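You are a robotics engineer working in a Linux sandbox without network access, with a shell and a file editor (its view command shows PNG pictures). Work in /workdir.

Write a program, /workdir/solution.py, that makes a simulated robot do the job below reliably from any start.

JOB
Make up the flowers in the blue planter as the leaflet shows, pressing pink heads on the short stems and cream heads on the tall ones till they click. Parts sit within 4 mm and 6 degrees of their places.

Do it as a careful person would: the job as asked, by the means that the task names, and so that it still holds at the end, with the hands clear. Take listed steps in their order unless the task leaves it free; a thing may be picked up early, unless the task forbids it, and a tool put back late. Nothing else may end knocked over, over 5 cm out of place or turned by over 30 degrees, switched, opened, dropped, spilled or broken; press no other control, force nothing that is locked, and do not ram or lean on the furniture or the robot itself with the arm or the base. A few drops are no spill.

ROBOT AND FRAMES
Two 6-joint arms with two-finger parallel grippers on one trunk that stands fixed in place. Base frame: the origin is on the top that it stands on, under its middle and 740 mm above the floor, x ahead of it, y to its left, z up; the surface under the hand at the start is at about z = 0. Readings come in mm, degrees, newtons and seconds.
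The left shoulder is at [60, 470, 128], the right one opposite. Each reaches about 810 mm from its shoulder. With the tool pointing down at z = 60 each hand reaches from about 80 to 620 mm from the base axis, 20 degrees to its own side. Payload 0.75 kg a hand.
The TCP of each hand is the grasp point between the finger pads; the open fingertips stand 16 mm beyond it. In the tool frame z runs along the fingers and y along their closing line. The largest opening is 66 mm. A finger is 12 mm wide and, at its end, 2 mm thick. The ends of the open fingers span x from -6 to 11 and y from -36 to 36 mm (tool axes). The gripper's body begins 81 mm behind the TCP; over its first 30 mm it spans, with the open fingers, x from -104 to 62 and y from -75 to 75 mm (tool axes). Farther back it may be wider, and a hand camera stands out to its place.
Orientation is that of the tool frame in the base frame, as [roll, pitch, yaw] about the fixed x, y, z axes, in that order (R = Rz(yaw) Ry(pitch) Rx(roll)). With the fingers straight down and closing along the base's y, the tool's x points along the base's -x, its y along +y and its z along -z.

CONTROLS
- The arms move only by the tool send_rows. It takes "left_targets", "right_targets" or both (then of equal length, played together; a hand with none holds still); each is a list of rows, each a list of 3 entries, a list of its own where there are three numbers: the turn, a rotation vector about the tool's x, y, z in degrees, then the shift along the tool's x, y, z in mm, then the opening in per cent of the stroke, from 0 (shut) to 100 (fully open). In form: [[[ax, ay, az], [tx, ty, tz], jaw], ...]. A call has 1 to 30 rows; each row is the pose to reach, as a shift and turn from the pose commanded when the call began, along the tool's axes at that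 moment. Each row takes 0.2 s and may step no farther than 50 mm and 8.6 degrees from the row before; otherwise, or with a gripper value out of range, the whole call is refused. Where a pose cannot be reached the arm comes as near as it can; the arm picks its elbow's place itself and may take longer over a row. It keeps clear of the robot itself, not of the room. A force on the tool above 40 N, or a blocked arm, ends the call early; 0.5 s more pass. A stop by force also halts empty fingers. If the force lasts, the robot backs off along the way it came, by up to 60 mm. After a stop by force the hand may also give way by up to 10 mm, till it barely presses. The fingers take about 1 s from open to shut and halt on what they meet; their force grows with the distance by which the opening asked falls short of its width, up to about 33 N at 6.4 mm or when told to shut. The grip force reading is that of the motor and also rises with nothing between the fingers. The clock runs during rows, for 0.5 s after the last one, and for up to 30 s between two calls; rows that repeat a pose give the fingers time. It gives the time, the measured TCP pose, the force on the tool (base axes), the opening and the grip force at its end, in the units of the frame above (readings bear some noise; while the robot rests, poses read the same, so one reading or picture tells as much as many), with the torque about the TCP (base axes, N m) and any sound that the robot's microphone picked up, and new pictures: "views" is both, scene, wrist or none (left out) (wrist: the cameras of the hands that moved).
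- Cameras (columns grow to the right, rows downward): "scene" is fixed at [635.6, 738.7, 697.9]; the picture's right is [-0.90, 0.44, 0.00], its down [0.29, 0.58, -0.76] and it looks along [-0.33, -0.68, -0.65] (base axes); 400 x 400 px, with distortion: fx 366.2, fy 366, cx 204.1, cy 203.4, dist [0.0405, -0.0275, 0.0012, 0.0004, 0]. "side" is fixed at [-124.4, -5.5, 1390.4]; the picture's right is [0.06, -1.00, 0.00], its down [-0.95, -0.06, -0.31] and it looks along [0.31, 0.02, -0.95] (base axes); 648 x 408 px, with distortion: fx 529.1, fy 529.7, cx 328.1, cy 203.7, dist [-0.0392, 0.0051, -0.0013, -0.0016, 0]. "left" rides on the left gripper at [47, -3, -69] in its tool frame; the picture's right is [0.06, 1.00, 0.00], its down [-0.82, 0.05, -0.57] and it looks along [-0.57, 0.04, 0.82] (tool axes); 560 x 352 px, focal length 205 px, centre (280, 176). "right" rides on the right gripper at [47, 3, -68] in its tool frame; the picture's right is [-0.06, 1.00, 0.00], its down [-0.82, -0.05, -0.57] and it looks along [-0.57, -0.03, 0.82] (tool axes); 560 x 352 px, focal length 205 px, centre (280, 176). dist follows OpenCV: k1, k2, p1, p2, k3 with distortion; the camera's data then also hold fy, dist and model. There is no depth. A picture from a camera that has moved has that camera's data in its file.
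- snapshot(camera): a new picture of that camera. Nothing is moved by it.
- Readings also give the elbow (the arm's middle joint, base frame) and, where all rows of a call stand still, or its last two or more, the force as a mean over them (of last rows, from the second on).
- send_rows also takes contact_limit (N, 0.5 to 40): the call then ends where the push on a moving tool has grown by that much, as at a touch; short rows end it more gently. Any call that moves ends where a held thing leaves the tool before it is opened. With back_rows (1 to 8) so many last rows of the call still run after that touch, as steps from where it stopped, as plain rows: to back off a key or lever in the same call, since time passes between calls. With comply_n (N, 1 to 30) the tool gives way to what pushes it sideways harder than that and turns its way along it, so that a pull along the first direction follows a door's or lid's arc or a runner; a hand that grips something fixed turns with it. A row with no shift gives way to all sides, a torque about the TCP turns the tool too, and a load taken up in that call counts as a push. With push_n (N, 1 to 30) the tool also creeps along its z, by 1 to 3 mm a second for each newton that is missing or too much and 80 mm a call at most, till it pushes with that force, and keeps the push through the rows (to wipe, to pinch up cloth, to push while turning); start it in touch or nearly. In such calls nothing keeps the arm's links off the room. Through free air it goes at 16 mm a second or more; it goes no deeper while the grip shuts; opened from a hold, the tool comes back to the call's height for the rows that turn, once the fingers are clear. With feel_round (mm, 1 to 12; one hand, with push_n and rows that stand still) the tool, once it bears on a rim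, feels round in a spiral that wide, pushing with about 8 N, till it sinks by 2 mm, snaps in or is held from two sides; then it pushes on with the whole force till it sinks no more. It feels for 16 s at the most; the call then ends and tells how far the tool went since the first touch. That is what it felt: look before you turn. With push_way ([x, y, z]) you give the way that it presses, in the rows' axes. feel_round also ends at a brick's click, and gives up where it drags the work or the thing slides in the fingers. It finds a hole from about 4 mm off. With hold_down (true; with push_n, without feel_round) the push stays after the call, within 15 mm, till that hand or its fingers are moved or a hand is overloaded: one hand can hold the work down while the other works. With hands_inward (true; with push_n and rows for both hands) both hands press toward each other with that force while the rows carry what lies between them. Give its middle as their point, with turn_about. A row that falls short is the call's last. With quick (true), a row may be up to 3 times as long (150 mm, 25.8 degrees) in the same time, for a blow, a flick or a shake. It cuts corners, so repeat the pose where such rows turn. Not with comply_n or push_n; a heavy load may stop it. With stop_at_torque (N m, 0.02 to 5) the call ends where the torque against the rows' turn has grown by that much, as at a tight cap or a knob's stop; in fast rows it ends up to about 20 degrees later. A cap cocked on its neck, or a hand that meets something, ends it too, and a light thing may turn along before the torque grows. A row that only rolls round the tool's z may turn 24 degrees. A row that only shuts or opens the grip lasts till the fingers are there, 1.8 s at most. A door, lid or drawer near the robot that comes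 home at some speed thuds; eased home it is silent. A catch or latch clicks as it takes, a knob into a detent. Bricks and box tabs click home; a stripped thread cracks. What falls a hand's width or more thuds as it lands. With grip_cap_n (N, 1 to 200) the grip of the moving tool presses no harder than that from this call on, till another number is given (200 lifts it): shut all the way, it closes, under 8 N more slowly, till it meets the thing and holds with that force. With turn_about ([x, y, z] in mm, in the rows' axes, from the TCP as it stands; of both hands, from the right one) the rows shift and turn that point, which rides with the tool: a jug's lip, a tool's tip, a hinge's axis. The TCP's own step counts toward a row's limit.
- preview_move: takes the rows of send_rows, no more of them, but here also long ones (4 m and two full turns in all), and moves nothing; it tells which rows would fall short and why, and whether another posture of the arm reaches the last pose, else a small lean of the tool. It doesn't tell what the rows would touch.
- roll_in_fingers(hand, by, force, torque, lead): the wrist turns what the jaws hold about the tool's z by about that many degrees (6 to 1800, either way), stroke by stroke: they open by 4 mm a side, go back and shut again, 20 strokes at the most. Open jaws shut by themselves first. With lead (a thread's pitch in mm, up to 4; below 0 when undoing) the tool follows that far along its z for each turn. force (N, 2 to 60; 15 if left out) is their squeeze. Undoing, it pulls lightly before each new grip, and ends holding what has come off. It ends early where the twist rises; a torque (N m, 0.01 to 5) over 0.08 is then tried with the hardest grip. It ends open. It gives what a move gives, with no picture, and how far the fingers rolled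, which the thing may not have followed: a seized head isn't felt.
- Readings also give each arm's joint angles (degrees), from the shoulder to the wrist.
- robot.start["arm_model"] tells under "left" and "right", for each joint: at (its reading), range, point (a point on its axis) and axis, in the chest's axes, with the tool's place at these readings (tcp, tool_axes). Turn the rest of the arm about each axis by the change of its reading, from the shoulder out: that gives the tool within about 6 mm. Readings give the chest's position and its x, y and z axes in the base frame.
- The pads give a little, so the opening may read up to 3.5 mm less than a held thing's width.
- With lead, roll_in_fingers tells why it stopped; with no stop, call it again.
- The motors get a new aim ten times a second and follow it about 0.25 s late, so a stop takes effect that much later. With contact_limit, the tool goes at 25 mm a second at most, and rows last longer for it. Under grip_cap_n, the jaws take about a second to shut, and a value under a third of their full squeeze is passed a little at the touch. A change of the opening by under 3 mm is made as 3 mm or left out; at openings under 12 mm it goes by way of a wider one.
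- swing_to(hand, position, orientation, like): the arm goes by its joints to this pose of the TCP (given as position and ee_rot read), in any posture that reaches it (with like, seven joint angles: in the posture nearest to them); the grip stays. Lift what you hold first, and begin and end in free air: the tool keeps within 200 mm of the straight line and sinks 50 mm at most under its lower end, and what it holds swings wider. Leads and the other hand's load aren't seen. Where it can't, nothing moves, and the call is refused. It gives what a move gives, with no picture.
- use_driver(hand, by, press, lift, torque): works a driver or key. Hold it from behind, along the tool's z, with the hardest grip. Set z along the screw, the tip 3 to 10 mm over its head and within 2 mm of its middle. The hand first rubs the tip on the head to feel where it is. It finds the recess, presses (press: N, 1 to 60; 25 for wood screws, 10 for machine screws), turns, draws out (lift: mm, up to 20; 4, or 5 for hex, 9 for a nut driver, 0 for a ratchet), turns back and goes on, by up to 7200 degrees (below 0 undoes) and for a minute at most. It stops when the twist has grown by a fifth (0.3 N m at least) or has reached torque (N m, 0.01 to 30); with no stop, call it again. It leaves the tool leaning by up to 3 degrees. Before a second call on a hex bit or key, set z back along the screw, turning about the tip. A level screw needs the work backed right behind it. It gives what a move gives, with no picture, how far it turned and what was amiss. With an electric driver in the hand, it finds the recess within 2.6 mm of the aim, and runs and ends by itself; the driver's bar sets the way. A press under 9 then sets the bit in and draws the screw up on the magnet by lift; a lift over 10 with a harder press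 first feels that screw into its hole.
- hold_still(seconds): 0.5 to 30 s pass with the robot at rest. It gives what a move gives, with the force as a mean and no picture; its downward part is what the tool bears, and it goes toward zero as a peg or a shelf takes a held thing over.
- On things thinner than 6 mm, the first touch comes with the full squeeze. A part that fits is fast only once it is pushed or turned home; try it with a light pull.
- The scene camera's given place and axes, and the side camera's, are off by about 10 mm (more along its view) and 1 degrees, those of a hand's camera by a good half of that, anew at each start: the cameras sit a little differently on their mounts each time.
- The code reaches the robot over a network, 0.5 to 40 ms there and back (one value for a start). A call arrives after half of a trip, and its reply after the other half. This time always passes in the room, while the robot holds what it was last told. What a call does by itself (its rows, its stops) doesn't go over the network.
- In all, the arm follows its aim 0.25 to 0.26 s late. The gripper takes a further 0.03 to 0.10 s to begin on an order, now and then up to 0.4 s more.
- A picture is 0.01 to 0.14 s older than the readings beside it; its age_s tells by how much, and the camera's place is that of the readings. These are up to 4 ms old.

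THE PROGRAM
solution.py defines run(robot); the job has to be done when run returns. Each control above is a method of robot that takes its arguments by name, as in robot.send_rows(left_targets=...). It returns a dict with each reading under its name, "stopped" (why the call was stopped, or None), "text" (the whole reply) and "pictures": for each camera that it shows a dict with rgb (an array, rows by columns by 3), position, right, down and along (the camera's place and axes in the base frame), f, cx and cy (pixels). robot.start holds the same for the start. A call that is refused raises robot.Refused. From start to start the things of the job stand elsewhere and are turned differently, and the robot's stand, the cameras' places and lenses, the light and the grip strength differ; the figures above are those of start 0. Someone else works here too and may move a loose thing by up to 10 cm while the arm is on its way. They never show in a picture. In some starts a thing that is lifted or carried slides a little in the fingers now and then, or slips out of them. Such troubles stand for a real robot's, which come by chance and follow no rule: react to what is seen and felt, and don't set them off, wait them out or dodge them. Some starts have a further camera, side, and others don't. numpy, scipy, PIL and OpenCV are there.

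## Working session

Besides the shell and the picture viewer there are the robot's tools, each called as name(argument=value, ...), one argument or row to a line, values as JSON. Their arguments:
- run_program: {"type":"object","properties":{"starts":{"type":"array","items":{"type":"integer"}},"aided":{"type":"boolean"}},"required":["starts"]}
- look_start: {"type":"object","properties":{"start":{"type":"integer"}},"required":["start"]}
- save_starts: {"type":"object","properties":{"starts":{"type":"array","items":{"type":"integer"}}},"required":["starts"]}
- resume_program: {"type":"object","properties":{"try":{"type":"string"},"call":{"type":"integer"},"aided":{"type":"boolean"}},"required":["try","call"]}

Start 0 reads:
clock: 0.0
left_position: [352.8, 37.0, 230.3]
left_ee_rot: [179.8, -0.1, 179.9]
left_force: [-0.5, -1.4, 0.3]
left_moment: [-0.02, 0.0, 0.01]
left_width: 66.0
left_finger_force: 0.1
left_joint angles: [55.9, 45.3, 0.0, 18.2, 0.0, 116.7, 55.8]
left_elbow: [203.1, 258.9, 297.1]
right_position: [361.5, -301.5, 254.1]
right_ee_rot: [-179.7, -0.4, -179.9]
right_force: [0.3, -0.2, 0.0]
right_moment: [0.03, 0.01, -0.01]
right_width: 66.0
right_finger_force: 0.1
right_joint angles: [29.2, -2.2, 0.0, 87.6, 0.0, 95.0, 29.0]
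right_elbow: [102.1, -446.0, 430.0]
chest position: [-0.1, -0.0, 128.0]
chest axes: [[1.0, 0.0, 0.0], [0.0, 1.0, 0.0], [0.0, 0.0, 1.0]]
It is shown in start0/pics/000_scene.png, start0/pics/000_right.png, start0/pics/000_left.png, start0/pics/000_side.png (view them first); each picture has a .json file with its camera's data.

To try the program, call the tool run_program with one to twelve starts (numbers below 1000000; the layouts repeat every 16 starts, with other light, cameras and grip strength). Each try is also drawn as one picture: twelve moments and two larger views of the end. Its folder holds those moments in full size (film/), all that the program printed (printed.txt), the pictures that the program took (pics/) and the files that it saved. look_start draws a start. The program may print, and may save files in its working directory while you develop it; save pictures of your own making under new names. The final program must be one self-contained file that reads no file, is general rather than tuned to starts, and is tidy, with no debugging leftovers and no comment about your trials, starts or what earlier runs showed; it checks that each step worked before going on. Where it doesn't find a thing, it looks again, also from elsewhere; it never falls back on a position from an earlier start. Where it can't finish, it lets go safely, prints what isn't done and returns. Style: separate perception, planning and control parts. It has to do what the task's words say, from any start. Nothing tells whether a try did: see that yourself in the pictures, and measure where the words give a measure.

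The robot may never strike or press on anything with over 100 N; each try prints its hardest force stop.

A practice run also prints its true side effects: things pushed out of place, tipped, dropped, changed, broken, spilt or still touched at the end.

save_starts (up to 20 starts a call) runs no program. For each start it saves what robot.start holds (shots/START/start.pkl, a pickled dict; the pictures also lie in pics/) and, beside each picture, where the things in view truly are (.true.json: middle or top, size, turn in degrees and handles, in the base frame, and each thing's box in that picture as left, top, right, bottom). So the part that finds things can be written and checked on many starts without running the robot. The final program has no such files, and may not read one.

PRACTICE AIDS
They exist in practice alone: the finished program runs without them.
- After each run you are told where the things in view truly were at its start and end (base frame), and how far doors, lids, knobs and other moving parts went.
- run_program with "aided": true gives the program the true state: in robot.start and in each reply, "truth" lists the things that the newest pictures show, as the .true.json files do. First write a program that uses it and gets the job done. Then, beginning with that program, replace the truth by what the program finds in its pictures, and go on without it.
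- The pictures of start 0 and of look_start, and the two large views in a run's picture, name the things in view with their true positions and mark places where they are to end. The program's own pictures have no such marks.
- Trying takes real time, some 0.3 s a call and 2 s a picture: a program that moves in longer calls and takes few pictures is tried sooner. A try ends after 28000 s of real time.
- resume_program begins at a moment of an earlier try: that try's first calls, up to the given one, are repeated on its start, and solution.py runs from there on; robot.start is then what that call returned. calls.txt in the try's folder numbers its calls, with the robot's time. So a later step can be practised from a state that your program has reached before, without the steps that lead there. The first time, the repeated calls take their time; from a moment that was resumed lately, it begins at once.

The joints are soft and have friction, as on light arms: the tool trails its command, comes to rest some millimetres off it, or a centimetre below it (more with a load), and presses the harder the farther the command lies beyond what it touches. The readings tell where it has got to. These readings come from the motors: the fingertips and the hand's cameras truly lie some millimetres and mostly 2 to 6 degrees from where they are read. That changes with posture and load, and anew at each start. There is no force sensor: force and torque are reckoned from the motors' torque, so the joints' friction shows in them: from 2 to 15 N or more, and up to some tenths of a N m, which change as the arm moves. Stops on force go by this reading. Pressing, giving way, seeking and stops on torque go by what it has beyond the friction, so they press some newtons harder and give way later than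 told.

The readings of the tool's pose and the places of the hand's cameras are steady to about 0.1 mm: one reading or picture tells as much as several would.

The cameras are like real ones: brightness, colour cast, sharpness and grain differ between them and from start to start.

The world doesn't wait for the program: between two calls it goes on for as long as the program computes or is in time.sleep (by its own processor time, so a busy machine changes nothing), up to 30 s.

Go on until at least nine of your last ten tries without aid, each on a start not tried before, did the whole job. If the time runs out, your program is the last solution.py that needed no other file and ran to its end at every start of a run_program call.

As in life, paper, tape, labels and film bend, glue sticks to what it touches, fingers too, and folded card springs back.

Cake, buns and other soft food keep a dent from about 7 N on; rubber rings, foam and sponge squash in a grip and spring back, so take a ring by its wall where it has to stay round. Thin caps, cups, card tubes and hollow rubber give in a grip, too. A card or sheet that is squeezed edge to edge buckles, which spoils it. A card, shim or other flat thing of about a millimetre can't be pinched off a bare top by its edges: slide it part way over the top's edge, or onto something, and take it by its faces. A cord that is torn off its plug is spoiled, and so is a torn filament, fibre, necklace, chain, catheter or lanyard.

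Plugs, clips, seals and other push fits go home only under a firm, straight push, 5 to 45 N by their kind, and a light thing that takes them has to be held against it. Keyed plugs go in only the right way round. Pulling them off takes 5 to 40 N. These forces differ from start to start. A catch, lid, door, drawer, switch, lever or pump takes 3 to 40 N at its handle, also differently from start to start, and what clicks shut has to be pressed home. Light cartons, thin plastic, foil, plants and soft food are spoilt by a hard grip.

```bash
cd /workdir; ls -laR . | head -50; nproc; free -g; python3 -c "import cv2,scipy,numpy;print(cv2.__version__,scipy.__version__,numpy.__version__)"; for f in start0/pics/*.json; do echo $f; cat $f; echo; done
```

```text
.:
total 16
drwxr-xr-x  4 agent agent 4096 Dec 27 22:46 .
drwxr-xr-x 22 root  root  4096 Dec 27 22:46 ..
drwxr-xr-x  2 agent agent 4096 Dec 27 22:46 pics
drwxr-xr-x  3 agent agent 4096 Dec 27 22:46 start0

./pics:
total 8
drwxr-xr-x 2 agent agent 4096 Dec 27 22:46 .
drwxr-xr-x 4 agent agent 4096 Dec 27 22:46 ..

./start0:
total 12
drwxr-xr-x 3 agent agent 4096 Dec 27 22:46 .
drwxr-xr-x 4 agent agent 4096 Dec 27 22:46 ..
drwxr-xr-x 2 agent agent 4096 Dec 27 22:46 pics

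./start0/pics:
total 1156
drwxr-xr-x 2 agent agent   4096 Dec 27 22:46 .
drwxr-xr-x 3 agent agent   4096 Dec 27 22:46 ..
-rw-r--r-- 1 agent agent    193 Jan  1  1970 000_left.json
-rw-r--r-- 1 agent agent 248754 Jan  1  1970 000_left.png
-rw-r--r-- 1 agent agent    197 Jan  1  1970 000_right.json
-rw-r--r-- 1 agent agent 257294 Jan  1  1970 000_right.png
-rw-r--r-- 1 agent agent    273 Jan  1  1970 000_scene.json
-rw-r--r-- 1 agent agent 276636 Jan  1  1970 000_scene.png
-rw-r--r-- 1 agent agent    275 Jan  1  1970 000_side.json
-rw-r--r-- 1 agent agent 372500 Jan  1  1970 000_side.png
2
               total        used        free      shared  buff/cache   available
Mem:               3           0           3           0           0           3
Swap:              0           0           0
4.12.0 1.16.1 2.3.5
start0/pics/000_left.json
{"position": [305.9, 34.1, 298.3], "right": [-0.0586, 0.9983, 0.004], "down": [0.8182, 0.0457, 0.5731], "along": [0.5719, 0.0369, -0.8195], "f": 204.7, "cx": 280.0, "cy": 176.0, "age_s": 0.046}
start0/pics/000_right.json
{"position": [315.0, -299.4, 323.3], "right": [0.0578, 0.9983, -0.0052], "down": [0.8209, -0.0446, 0.5693], "along": [0.5681, -0.0372, -0.822], "f": 204.7, "cx": 280.0, "cy": 176.0, "age_s": 0.043}
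start0/pics/000_scene.json
{"position": [635.6, 738.7, 697.9], "right": [-0.8978, 0.4403, 0.0], "down": [0.2868, 0.5849, -0.7587], "along": [-0.3341, -0.6812, -0.6514], "f": 366.2, "cx": 204.1, "cy": 203.4, "fy": 366.0, "dist": [0.0405, -0.0275, 0.0012, 0.0004, 0], "model": "radial", "age_s": 0.055}
start0/pics/000_side.json
{"position": [-124.4, -5.5, 1390.4], "right": [0.0581, -0.9983, 0.0], "down": [-0.9491, -0.0552, -0.3102], "along": [0.3096, 0.018, -0.9507], "f": 529.1, "cx": 328.1, "cy": 203.7, "fy": 529.7, "dist": [-0.0392, 0.0051, -0.0013, -0.0016, 0], "model": "radial", "age_s": 0.028}
```

View /workdir/start0/pics/000_scene.png

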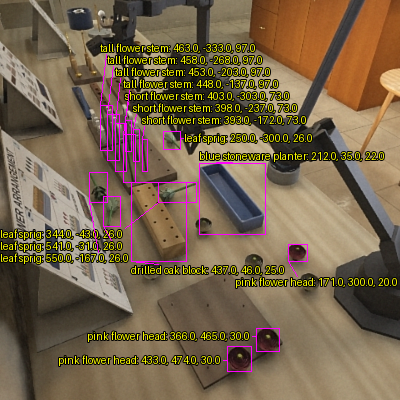

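View /workdir/start0/pics/000_right.png

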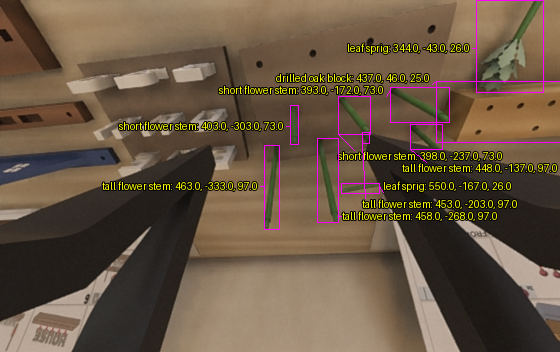

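View /workdir/start0/pics/000_left.png

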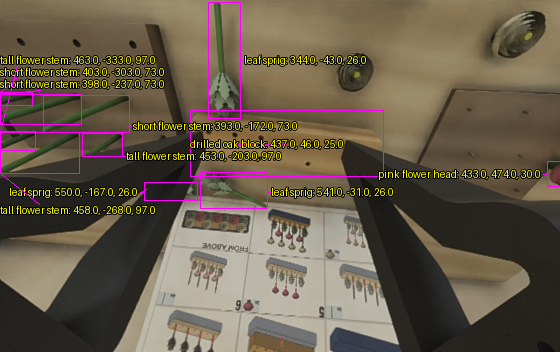

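View /workdir/start0/pics/000_side.png

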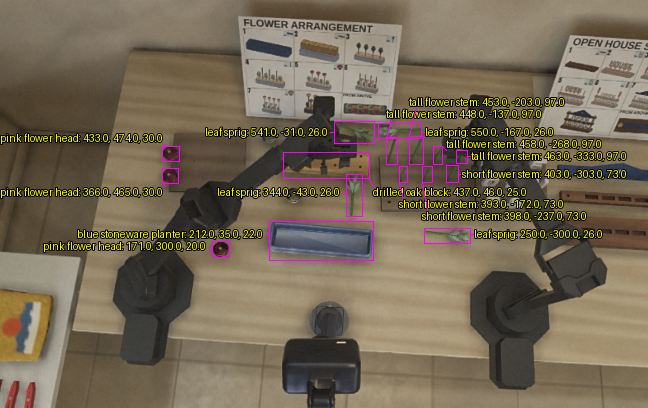

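save_starts(
  starts=[0,1,2,3,4,5,6,7,8,9,10,11,12,13,14,15],
)

```text
shots/0: start.pkl, pics/000_scene.true.json, pics/000_right.true.json, pics/000_left.true.json, pics/000_side.true.json
shots/1: start.pkl, pics/000_scene.true.json, pics/000_right.true.json, pics/000_left.true.json, pics/000_side.true.json
shots/2: start.pkl, pics/000_scene.true.json, pics/000_right.true.json, pics/000_left.true.json, pics/000_side.true.json
shots/3: start.pkl, pics/000_scene.true.json, pics/000_right.true.json, pics/000_left.true.json, pics/000_side.true.json
shots/4: start.pkl, pics/000_scene.true.json, pics/000_right.true.json, pics/000_left.true.json, pics/000_side.true.json
shots/5: start.pkl, pics/000_scene.true.json, pics/000_right.true.json, pics/000_left.true.json, pics/000_side.true.json
shots/6: start.pkl, pics/000_scene.true.json, pics/000_right.true.json, pics/000_left.true.json, pics/000_side.true.json
shots/7: start.pkl, pics/000_scene.true.json, pics/000_right.true.json, pics/000_left.true.json, pics/000_side.true.json
shots/8: start.pkl, pics/000_scene.true.json, pics/000_right.true.json, pics/000_left.true.json, pics/000_side.true.json
shots/9: start.pkl, pics/000_scene.true.json, pics/000_right.true.json, pics/000_left.true.json, pics/000_side.true.json
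shots/10: start.pkl, pics/000_scene.true.json, pics/000_right.true.json, pics/000_left.true.json, pics/000_side.true.json
shots/11: start.pkl, pics/000_scene.true.json, pics/000_right.true.json, pics/000_left.true.json, pics/000_side.true.json
shots/12: start.pkl, pics/000_scene.true.json, pics/000_right.true.json, pics/000_left.true.json, pics/000_side.true.json
shots/13: start.pkl, pics/000_scene.true.json, pics/000_right.true.json, pics/000_left.true.json, pics/000_side.true.json
shots/14: start.pkl, pics/000_scene.true.json, pics/000_right.true.json, pics/000_left.true.json, pics/000_side.true.json
shots/15: start.pkl, pics/000_scene.true.json, pics/000_right.true.json, pics/000_left.true.json, pics/000_side.true.json
```

```bash
cd /workdir; ls -la shots/0 shots/0/pics; cat shots/0/pics/000_side.true.json; echo; python3 -c "
import pickle,pprint
d=pickle.load(open('shots/0/start.pkl','rb'))
for k,v in d.items():
    if k=='pictures':
        for c,p in v.items():
            print(c,{a:(b.shape if hasattr(b,'shape') else b) for a,b in p.items()})
    else: print(k,':',v)
"
```

```text
shots/0:
total 2416
drwxr-xr-x  3 agent agent    4096 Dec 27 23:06 .
drwxr-xr-x 18 agent agent    4096 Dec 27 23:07 ..
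drwxr-xr-x  2 agent agent    4096 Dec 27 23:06 pics
-rw-r--r--  1 agent agent 2461047 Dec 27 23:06 start.pkl

shots/0/pics:
total 1144
drwxr-xr-x 2 agent agent   4096 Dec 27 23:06 .
drwxr-xr-x 3 agent agent   4096 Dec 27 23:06 ..
-rw-r--r-- 1 agent agent    193 Jan  1  1970 000_left.json
-rw-r--r-- 1 agent agent 241823 Jan  1  1970 000_left.png
-rw-r--r-- 1 agent agent   2606 Jan  1  1970 000_left.true.json
-rw-r--r-- 1 agent agent    197 Jan  1  1970 000_right.json
-rw-r--r-- 1 agent agent 252161 Jan  1  1970 000_right.png
-rw-r--r-- 1 agent agent   2590 Jan  1  1970 000_right.true.json
-rw-r--r-- 1 agent agent    273 Jan  1  1970 000_scene.json
-rw-r--r-- 1 agent agent 265343 Jan  1  1970 000_scene.png
-rw-r--r-- 1 agent agent   2769 Jan  1  1970 000_scene.true.json
-rw-r--r-- 1 agent agent    275 Jan  1  1970 000_side.json
-rw-r--r-- 1 agent agent 364158 Jan  1  1970 000_side.png
-rw-r--r-- 1 agent agent   2770 Jan  1  1970 000_side.true.json
{"time_s": 0.0, "things": [{"name": "blue stoneware planter", "centre": [212.0, 35.0, 22.0], "size": [272.0, 74.0, 44.0], "yaw": -92.0, "tilt": 0, "foot_top_z": [0.0, 44.0], "box": [269, 221, 373, 260]}, {"name": "drilled oak block", "centre": [437.0, 46.0, 25.0], "size": [256.0, 58.0, 50.0], "yaw": -91.0, "tilt": 0, "foot_top_z": [0.0, 50.0], "box": [283, 152, 369, 178]}, {"name": "leaf sprig", "centre": [250.0, -300.0, 26.0], "size": [45.0, 45.0, 122.0], "yaw": 5.0, "tilt": 97, "foot_top_z": [-13.0, 65.0], "box": [424, 228, 470, 243]}, {"name": "leaf sprig", "centre": [344.0, -43.0, 26.0], "size": [45.0, 45.0, 122.0], "yaw": 87.0, "tilt": 97, "foot_top_z": [-7.0, 59.0], "box": [346, 174, 362, 216]}, {"name": "leaf sprig", "centre": [541.0, -31.0, 26.0], "size": [45.0, 45.0, 122.0], "yaw": -13.0, "tilt": 97, "foot_top_z": [-13.0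, 65.0], "box": [334, 121, 374, 143]}, {"name": "leaf sprig", "centre": [550.0, -167.0, 26.0], "size": [45.0, 45.0, 122.0], "yaw": -177.0, "tilt": 97, "foot_top_z": [-4.0, 56.0], "box": [378, 123, 421, 138]}, {"name": "short flower stem", "centre": [393.0, -172.0, 73.0], "size": [7.0, 7.0, 134.0], "yaw": -86.0, "tilt": 0, "foot_top_z": [6.0, 140.0], "box": [399, 166, 407, 182]}, {"name": "short flower stem", "centre": [398.0, -237.0, 73.0], "size": [7.0, 7.0, 134.0], "yaw": -86.0, "tilt": 0, "foot_top_z": [6.0, 140.0], "box": [422, 166, 432, 182]}, {"name": "short flower stem", "centre": [403.0, -303.0, 73.0], "size": [7.0, 7.0, 134.0], "yaw": -86.0, "tilt": 0, "foot_top_z": [6.0, 140.0], "box": [446, 165, 458, 182]}, {"name": "tall flower stem", "centre": [448.0, -137.0, 97.0], "size": [7.0, 7.0, 181.0], "yaw": -86.0, "tilt": 2, "foot_top_z": [6.0, 187.0], "box": [386, 137, 397, 164]}, {"name": "tall flower stem", "centre": [453.0, -203.0, 97.0], "size": [7.0, 7.0, 181.0], "yaw": -86.0, "tilt": 2, "foot_top_z": [6.0, 187.0], "box": [409, 136, 423, 164]}, {"name": "tall flower stem", "centre": [458.0, -268.0, 97.0], "size": [7.0, 7.0, 181.0], "yaw": -86.0, "tilt": 2, "foot_top_z": [6.0, 187.0], "box": [433, 146, 442, 164]}, {"name": "tall flower stem", "centre": [463.0, -333.0, 97.0], "size": [7.0, 7.0, 181.0], "yaw": -86.0, "tilt": 2, "foot_top_z": [6.0, 187.0], "box": [456, 150, 467, 163]}, {"name": "pink flower head", "centre": [171.0, 300.0, 20.0], "size": [43.0, 42.0, 40.0], "yaw": 136.0, "tilt": 0, "foot_top_z": [0.0, 40.0], "box": [212, 241, 229, 257]}, {"name": "pink flower head", "centre": [366.0, 465.0, 30.0], "size": [43.0, 42.0, 40.0], "yaw": 89.0, "tilt": 0, "foot_top_z": [10.0, 50.0], "box": [162, 168, 178, 183]}, {"name": "pink flower head", "centre": [433.0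, 474.0, 30.0], "size": [43.0, 42.0, 40.0], "yaw": 81.0, "tilt": 0, "foot_top_z": [10.0, 50.0], "box": [162, 146, 179, 161]}]}
stopped : None
text : clock: 0.0
left_position: [352.8, 37.0, 230.3]
left_ee_rot: [179.8, -0.1, 179.9]
left_force: [-0.5, -1.4, 0.3]
left_moment: [-0.02, 0.0, 0.01]
left_width: 66.0
left_finger_force: 0.1
left_joint angles: [55.9, 45.3, 0.0, 18.2, 0.0, 116.7, 55.8]
left_elbow: [203.1, 258.9, 297.1]
right_position: [361.5, -301.5, 254.1]
right_ee_rot: [-179.7, -0.4, -179.9]
right_force: [0.3, -0.2, 0.0]
right_moment: [0.03, 0.01, -0.01]
right_width: 66.0
right_finger_force: 0.1
right_joint angles: [29.2, -2.2, 0.0, 87.6, 0.0, 95.0, 29.0]
right_elbow: [102.1, -446.0, 430.0]
chest position: [-0.1, -0.0, 128.0]
chest axes: [[1.0, 0.0, 0.0], [0.0, 1.0, 0.0], [0.0, 0.0, 1.0]]
clock : 0.0
left_position : [352.8, 37.0, 230.3]
left_ee_rot : [179.8, -0.1, 179.9]
left_force : [-0.5, -1.4, 0.3]
left_moment : [-0.02, 0.0, 0.01]
left_width : 66.0
left_finger_force : 0.1
left_joint angles : [55.9, 45.3, 0.0, 18.2, 0.0, 116.7, 55.8]
left_elbow : [203.1, 258.9, 297.1]
right_position : [361.5, -301.5, 254.1]
right_ee_rot : [-179.7, -0.4, -179.9]
right_force : [0.3, -0.2, 0.0]
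right_moment : [0.03, 0.01, -0.01]
right_width : 66.0
right_finger_force : 0.1
right_joint angles : [29.2, -2.2, 0.0, 87.6, 0.0, 95.0, 29.0]
right_elbow : [102.1, -446.0, 430.0]
chest position : [-0.1, -0.0, 128.0]
chest axes : [[1.0, 0.0, 0.0], [0.0, 1.0, 0.0], [0.0, 0.0, 1.0]]
scene {'position': (3,), 'right': (3,), 'down': (3,), 'along': (3,), 'f': 366.2, 'cx': 204.1, 'cy': 203.4, 'fy': 366.0, 'dist': (5,), 'model': 'radial', 'age_s': 0.055, 'rgb': (400, 400, 3)}
right {'position': (3,), 'right': (3,), 'down': (3,), 'along': (3,), 'f': 204.7, 'cx': 280.0, 'cy': 176.0, 'age_s': 0.043, 'rgb': (352, 560, 3)}
left {'position': (3,), 'right': (3,), 'down': (3,), 'along': (3,), 'f': 204.7, 'cx': 280.0, 'cy': 176.0, 'age_s': 0.046, 'rgb': (352, 560, 3)}
side {'position': (3,), 'right': (3,), 'down': (3,), 'along': (3,), 'f': 529.1, 'cx': 328.1, 'cy': 203.7, 'fy': 529.7, 'dist': (5,), 'model': 'radial', 'age_s': 0.028, 'rgb': (408, 648, 3)}
arm_model : {'left': {'at': [55.94, 45.33, 0.0, 18.25, 0.02, 116.73, 55.85], 'range': [[-175.0, 175.0], [-104.0, 70.0], [0.0, 0.0], [2.0, 178.0], [-175.0, 175.0], [-105.0, 126.0], [-175.0, 175.0]], 'point': [[60.0, 470.0, -48.0], [60.0, 470.0, 0.0], [60.0, 470.0, 0.0], [203.0, 258.6, 168.6], [303.3, 110.2, 257.6], [353.4, 36.0, 302.0], [353.1, 36.4, 197.3]], 'axis': [[0.0, 0.0, -1.0], [0.8284, 0.5601, 0.0], [0.0, 0.0, 0.0], [0.8284, 0.5601, 0.0], [-0.5016, 0.7419, -0.4449], [0.8285, 0.56, -0.0004], [0.0034, -0.0044, 1.0]], 'slides': [False, False, False, False, False, False, False], 'tcp': [352.8, 36.9, 102.3], 'tool_axes': [[-1.0, 0.0009, 0.0026], [0.0009, 1.0, 0.0044], [-0.0026, 0.0044, -1.0]]}, 'right': {'at': [29.21, -2.15, 0.0, 87.64, -0.02, 95.04, 29.03], 'range': [[-175.0, 175.0], [-104.0, 70.0], [0.0, 0.0], [2.0, 178.0], [-175.0, 175.0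], [-105.0, 126.0], [-175.0, 175.0]], 'point': [[60.0, -470.0, -48.0], [60.0, -470.0, 0.0], [60.0, -470.0, 0.0], [102.1, -446.5, 302.1], [276.1, -349.2, 317.8], [363.1, -300.5, 325.7], [362.3, -301.0, 220.9]], 'axis': [[0.0, 0.0, 1.0], [-0.488, 0.8728, 0.0], [0.0, 0.0, 0.0], [-0.488, 0.8728, 0.0], [0.8701, 0.4865, 0.0787], [-0.488, 0.8728, -0.0003], [-0.0079, -0.0047, -1.0]], 'slides': [False, False, False, False, False, False, False], 'tcp': [361.6, -301.5, 125.9], 'tool_axes': [[-1.0, -0.0023, 0.0071], [-0.0024, 1.0, -0.0047], [-0.0071, -0.0047, -1.0]]}}
```

```bash
cd /workdir; mkdir -p v; cat > up.py <<'E'
import sys,cv2
def up(src,dst,s=3,box=None):
    im=cv2.imread(src)
    if box: im=im[box[1]:box[3],box[0]:box[2]]
    cv2.imwrite(dst,cv2.resize(im,None,fx=s,fy=s,interpolation=cv2.INTER_CUBIC))
if __name__=='__main__':
    a=sys.argv
    up(a[1],a[2],float(a[3]),[int(x) for x in a[4:8]] if len(a)>4 else None)
E
python3 up.py shots/0/pics/000_side.png v/a.png 2.5; python3 up.py shots/0/pics/000_scene.png v/b.png 3; python3 up.py shots/0/pics/000_left.png v/c.png 2.5;python3 up.py shots/0/pics/000_side.png v/d.png 7 230 10 410 130; ls shots/*/pics/000_side.png
```

```text
shots/0/pics/000_side.png
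shots/1/pics/000_side.png
shots/10/pics/000_side.png
shots/11/pics/000_side.png
shots/12/pics/000_side.png
shots/13/pics/000_side.png
shots/14/pics/000_side.png
shots/15/pics/000_side.png
shots/2/pics/000_side.png
shots/3/pics/000_side.png
shots/4/pics/000_side.png
shots/5/pics/000_side.png
shots/6/pics/000_side.png
shots/7/pics/000_side.png
shots/8/pics/000_side.png
shots/9/pics/000_side.png
```

View /workdir/v/a.png

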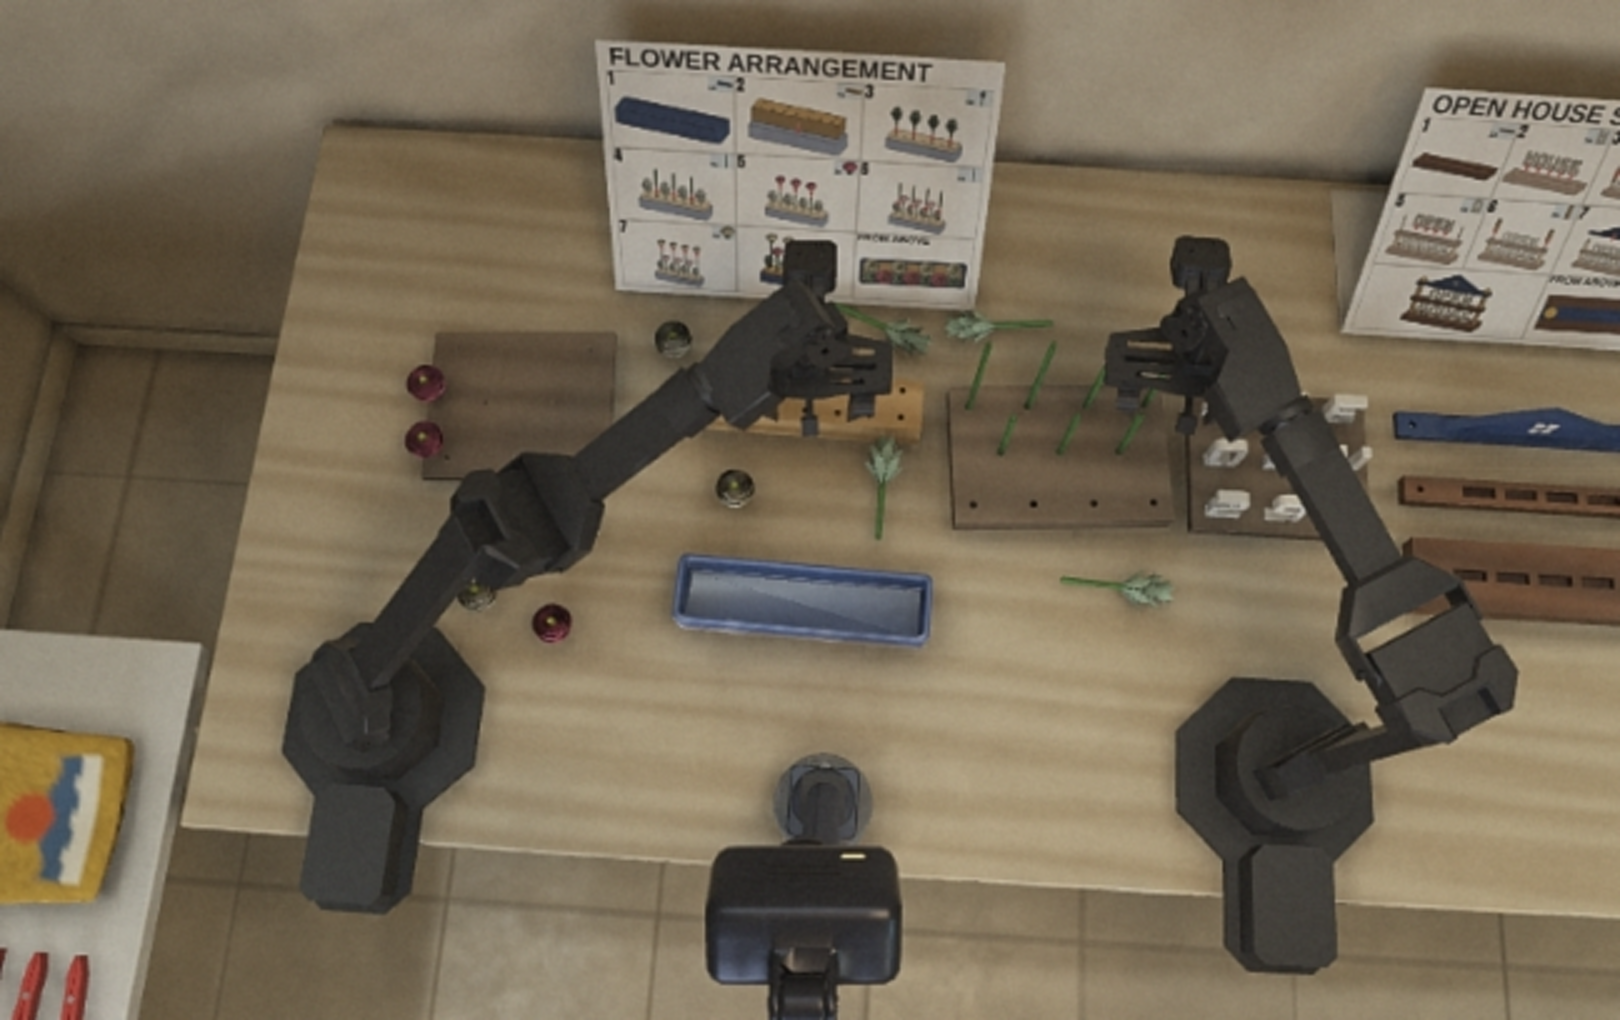

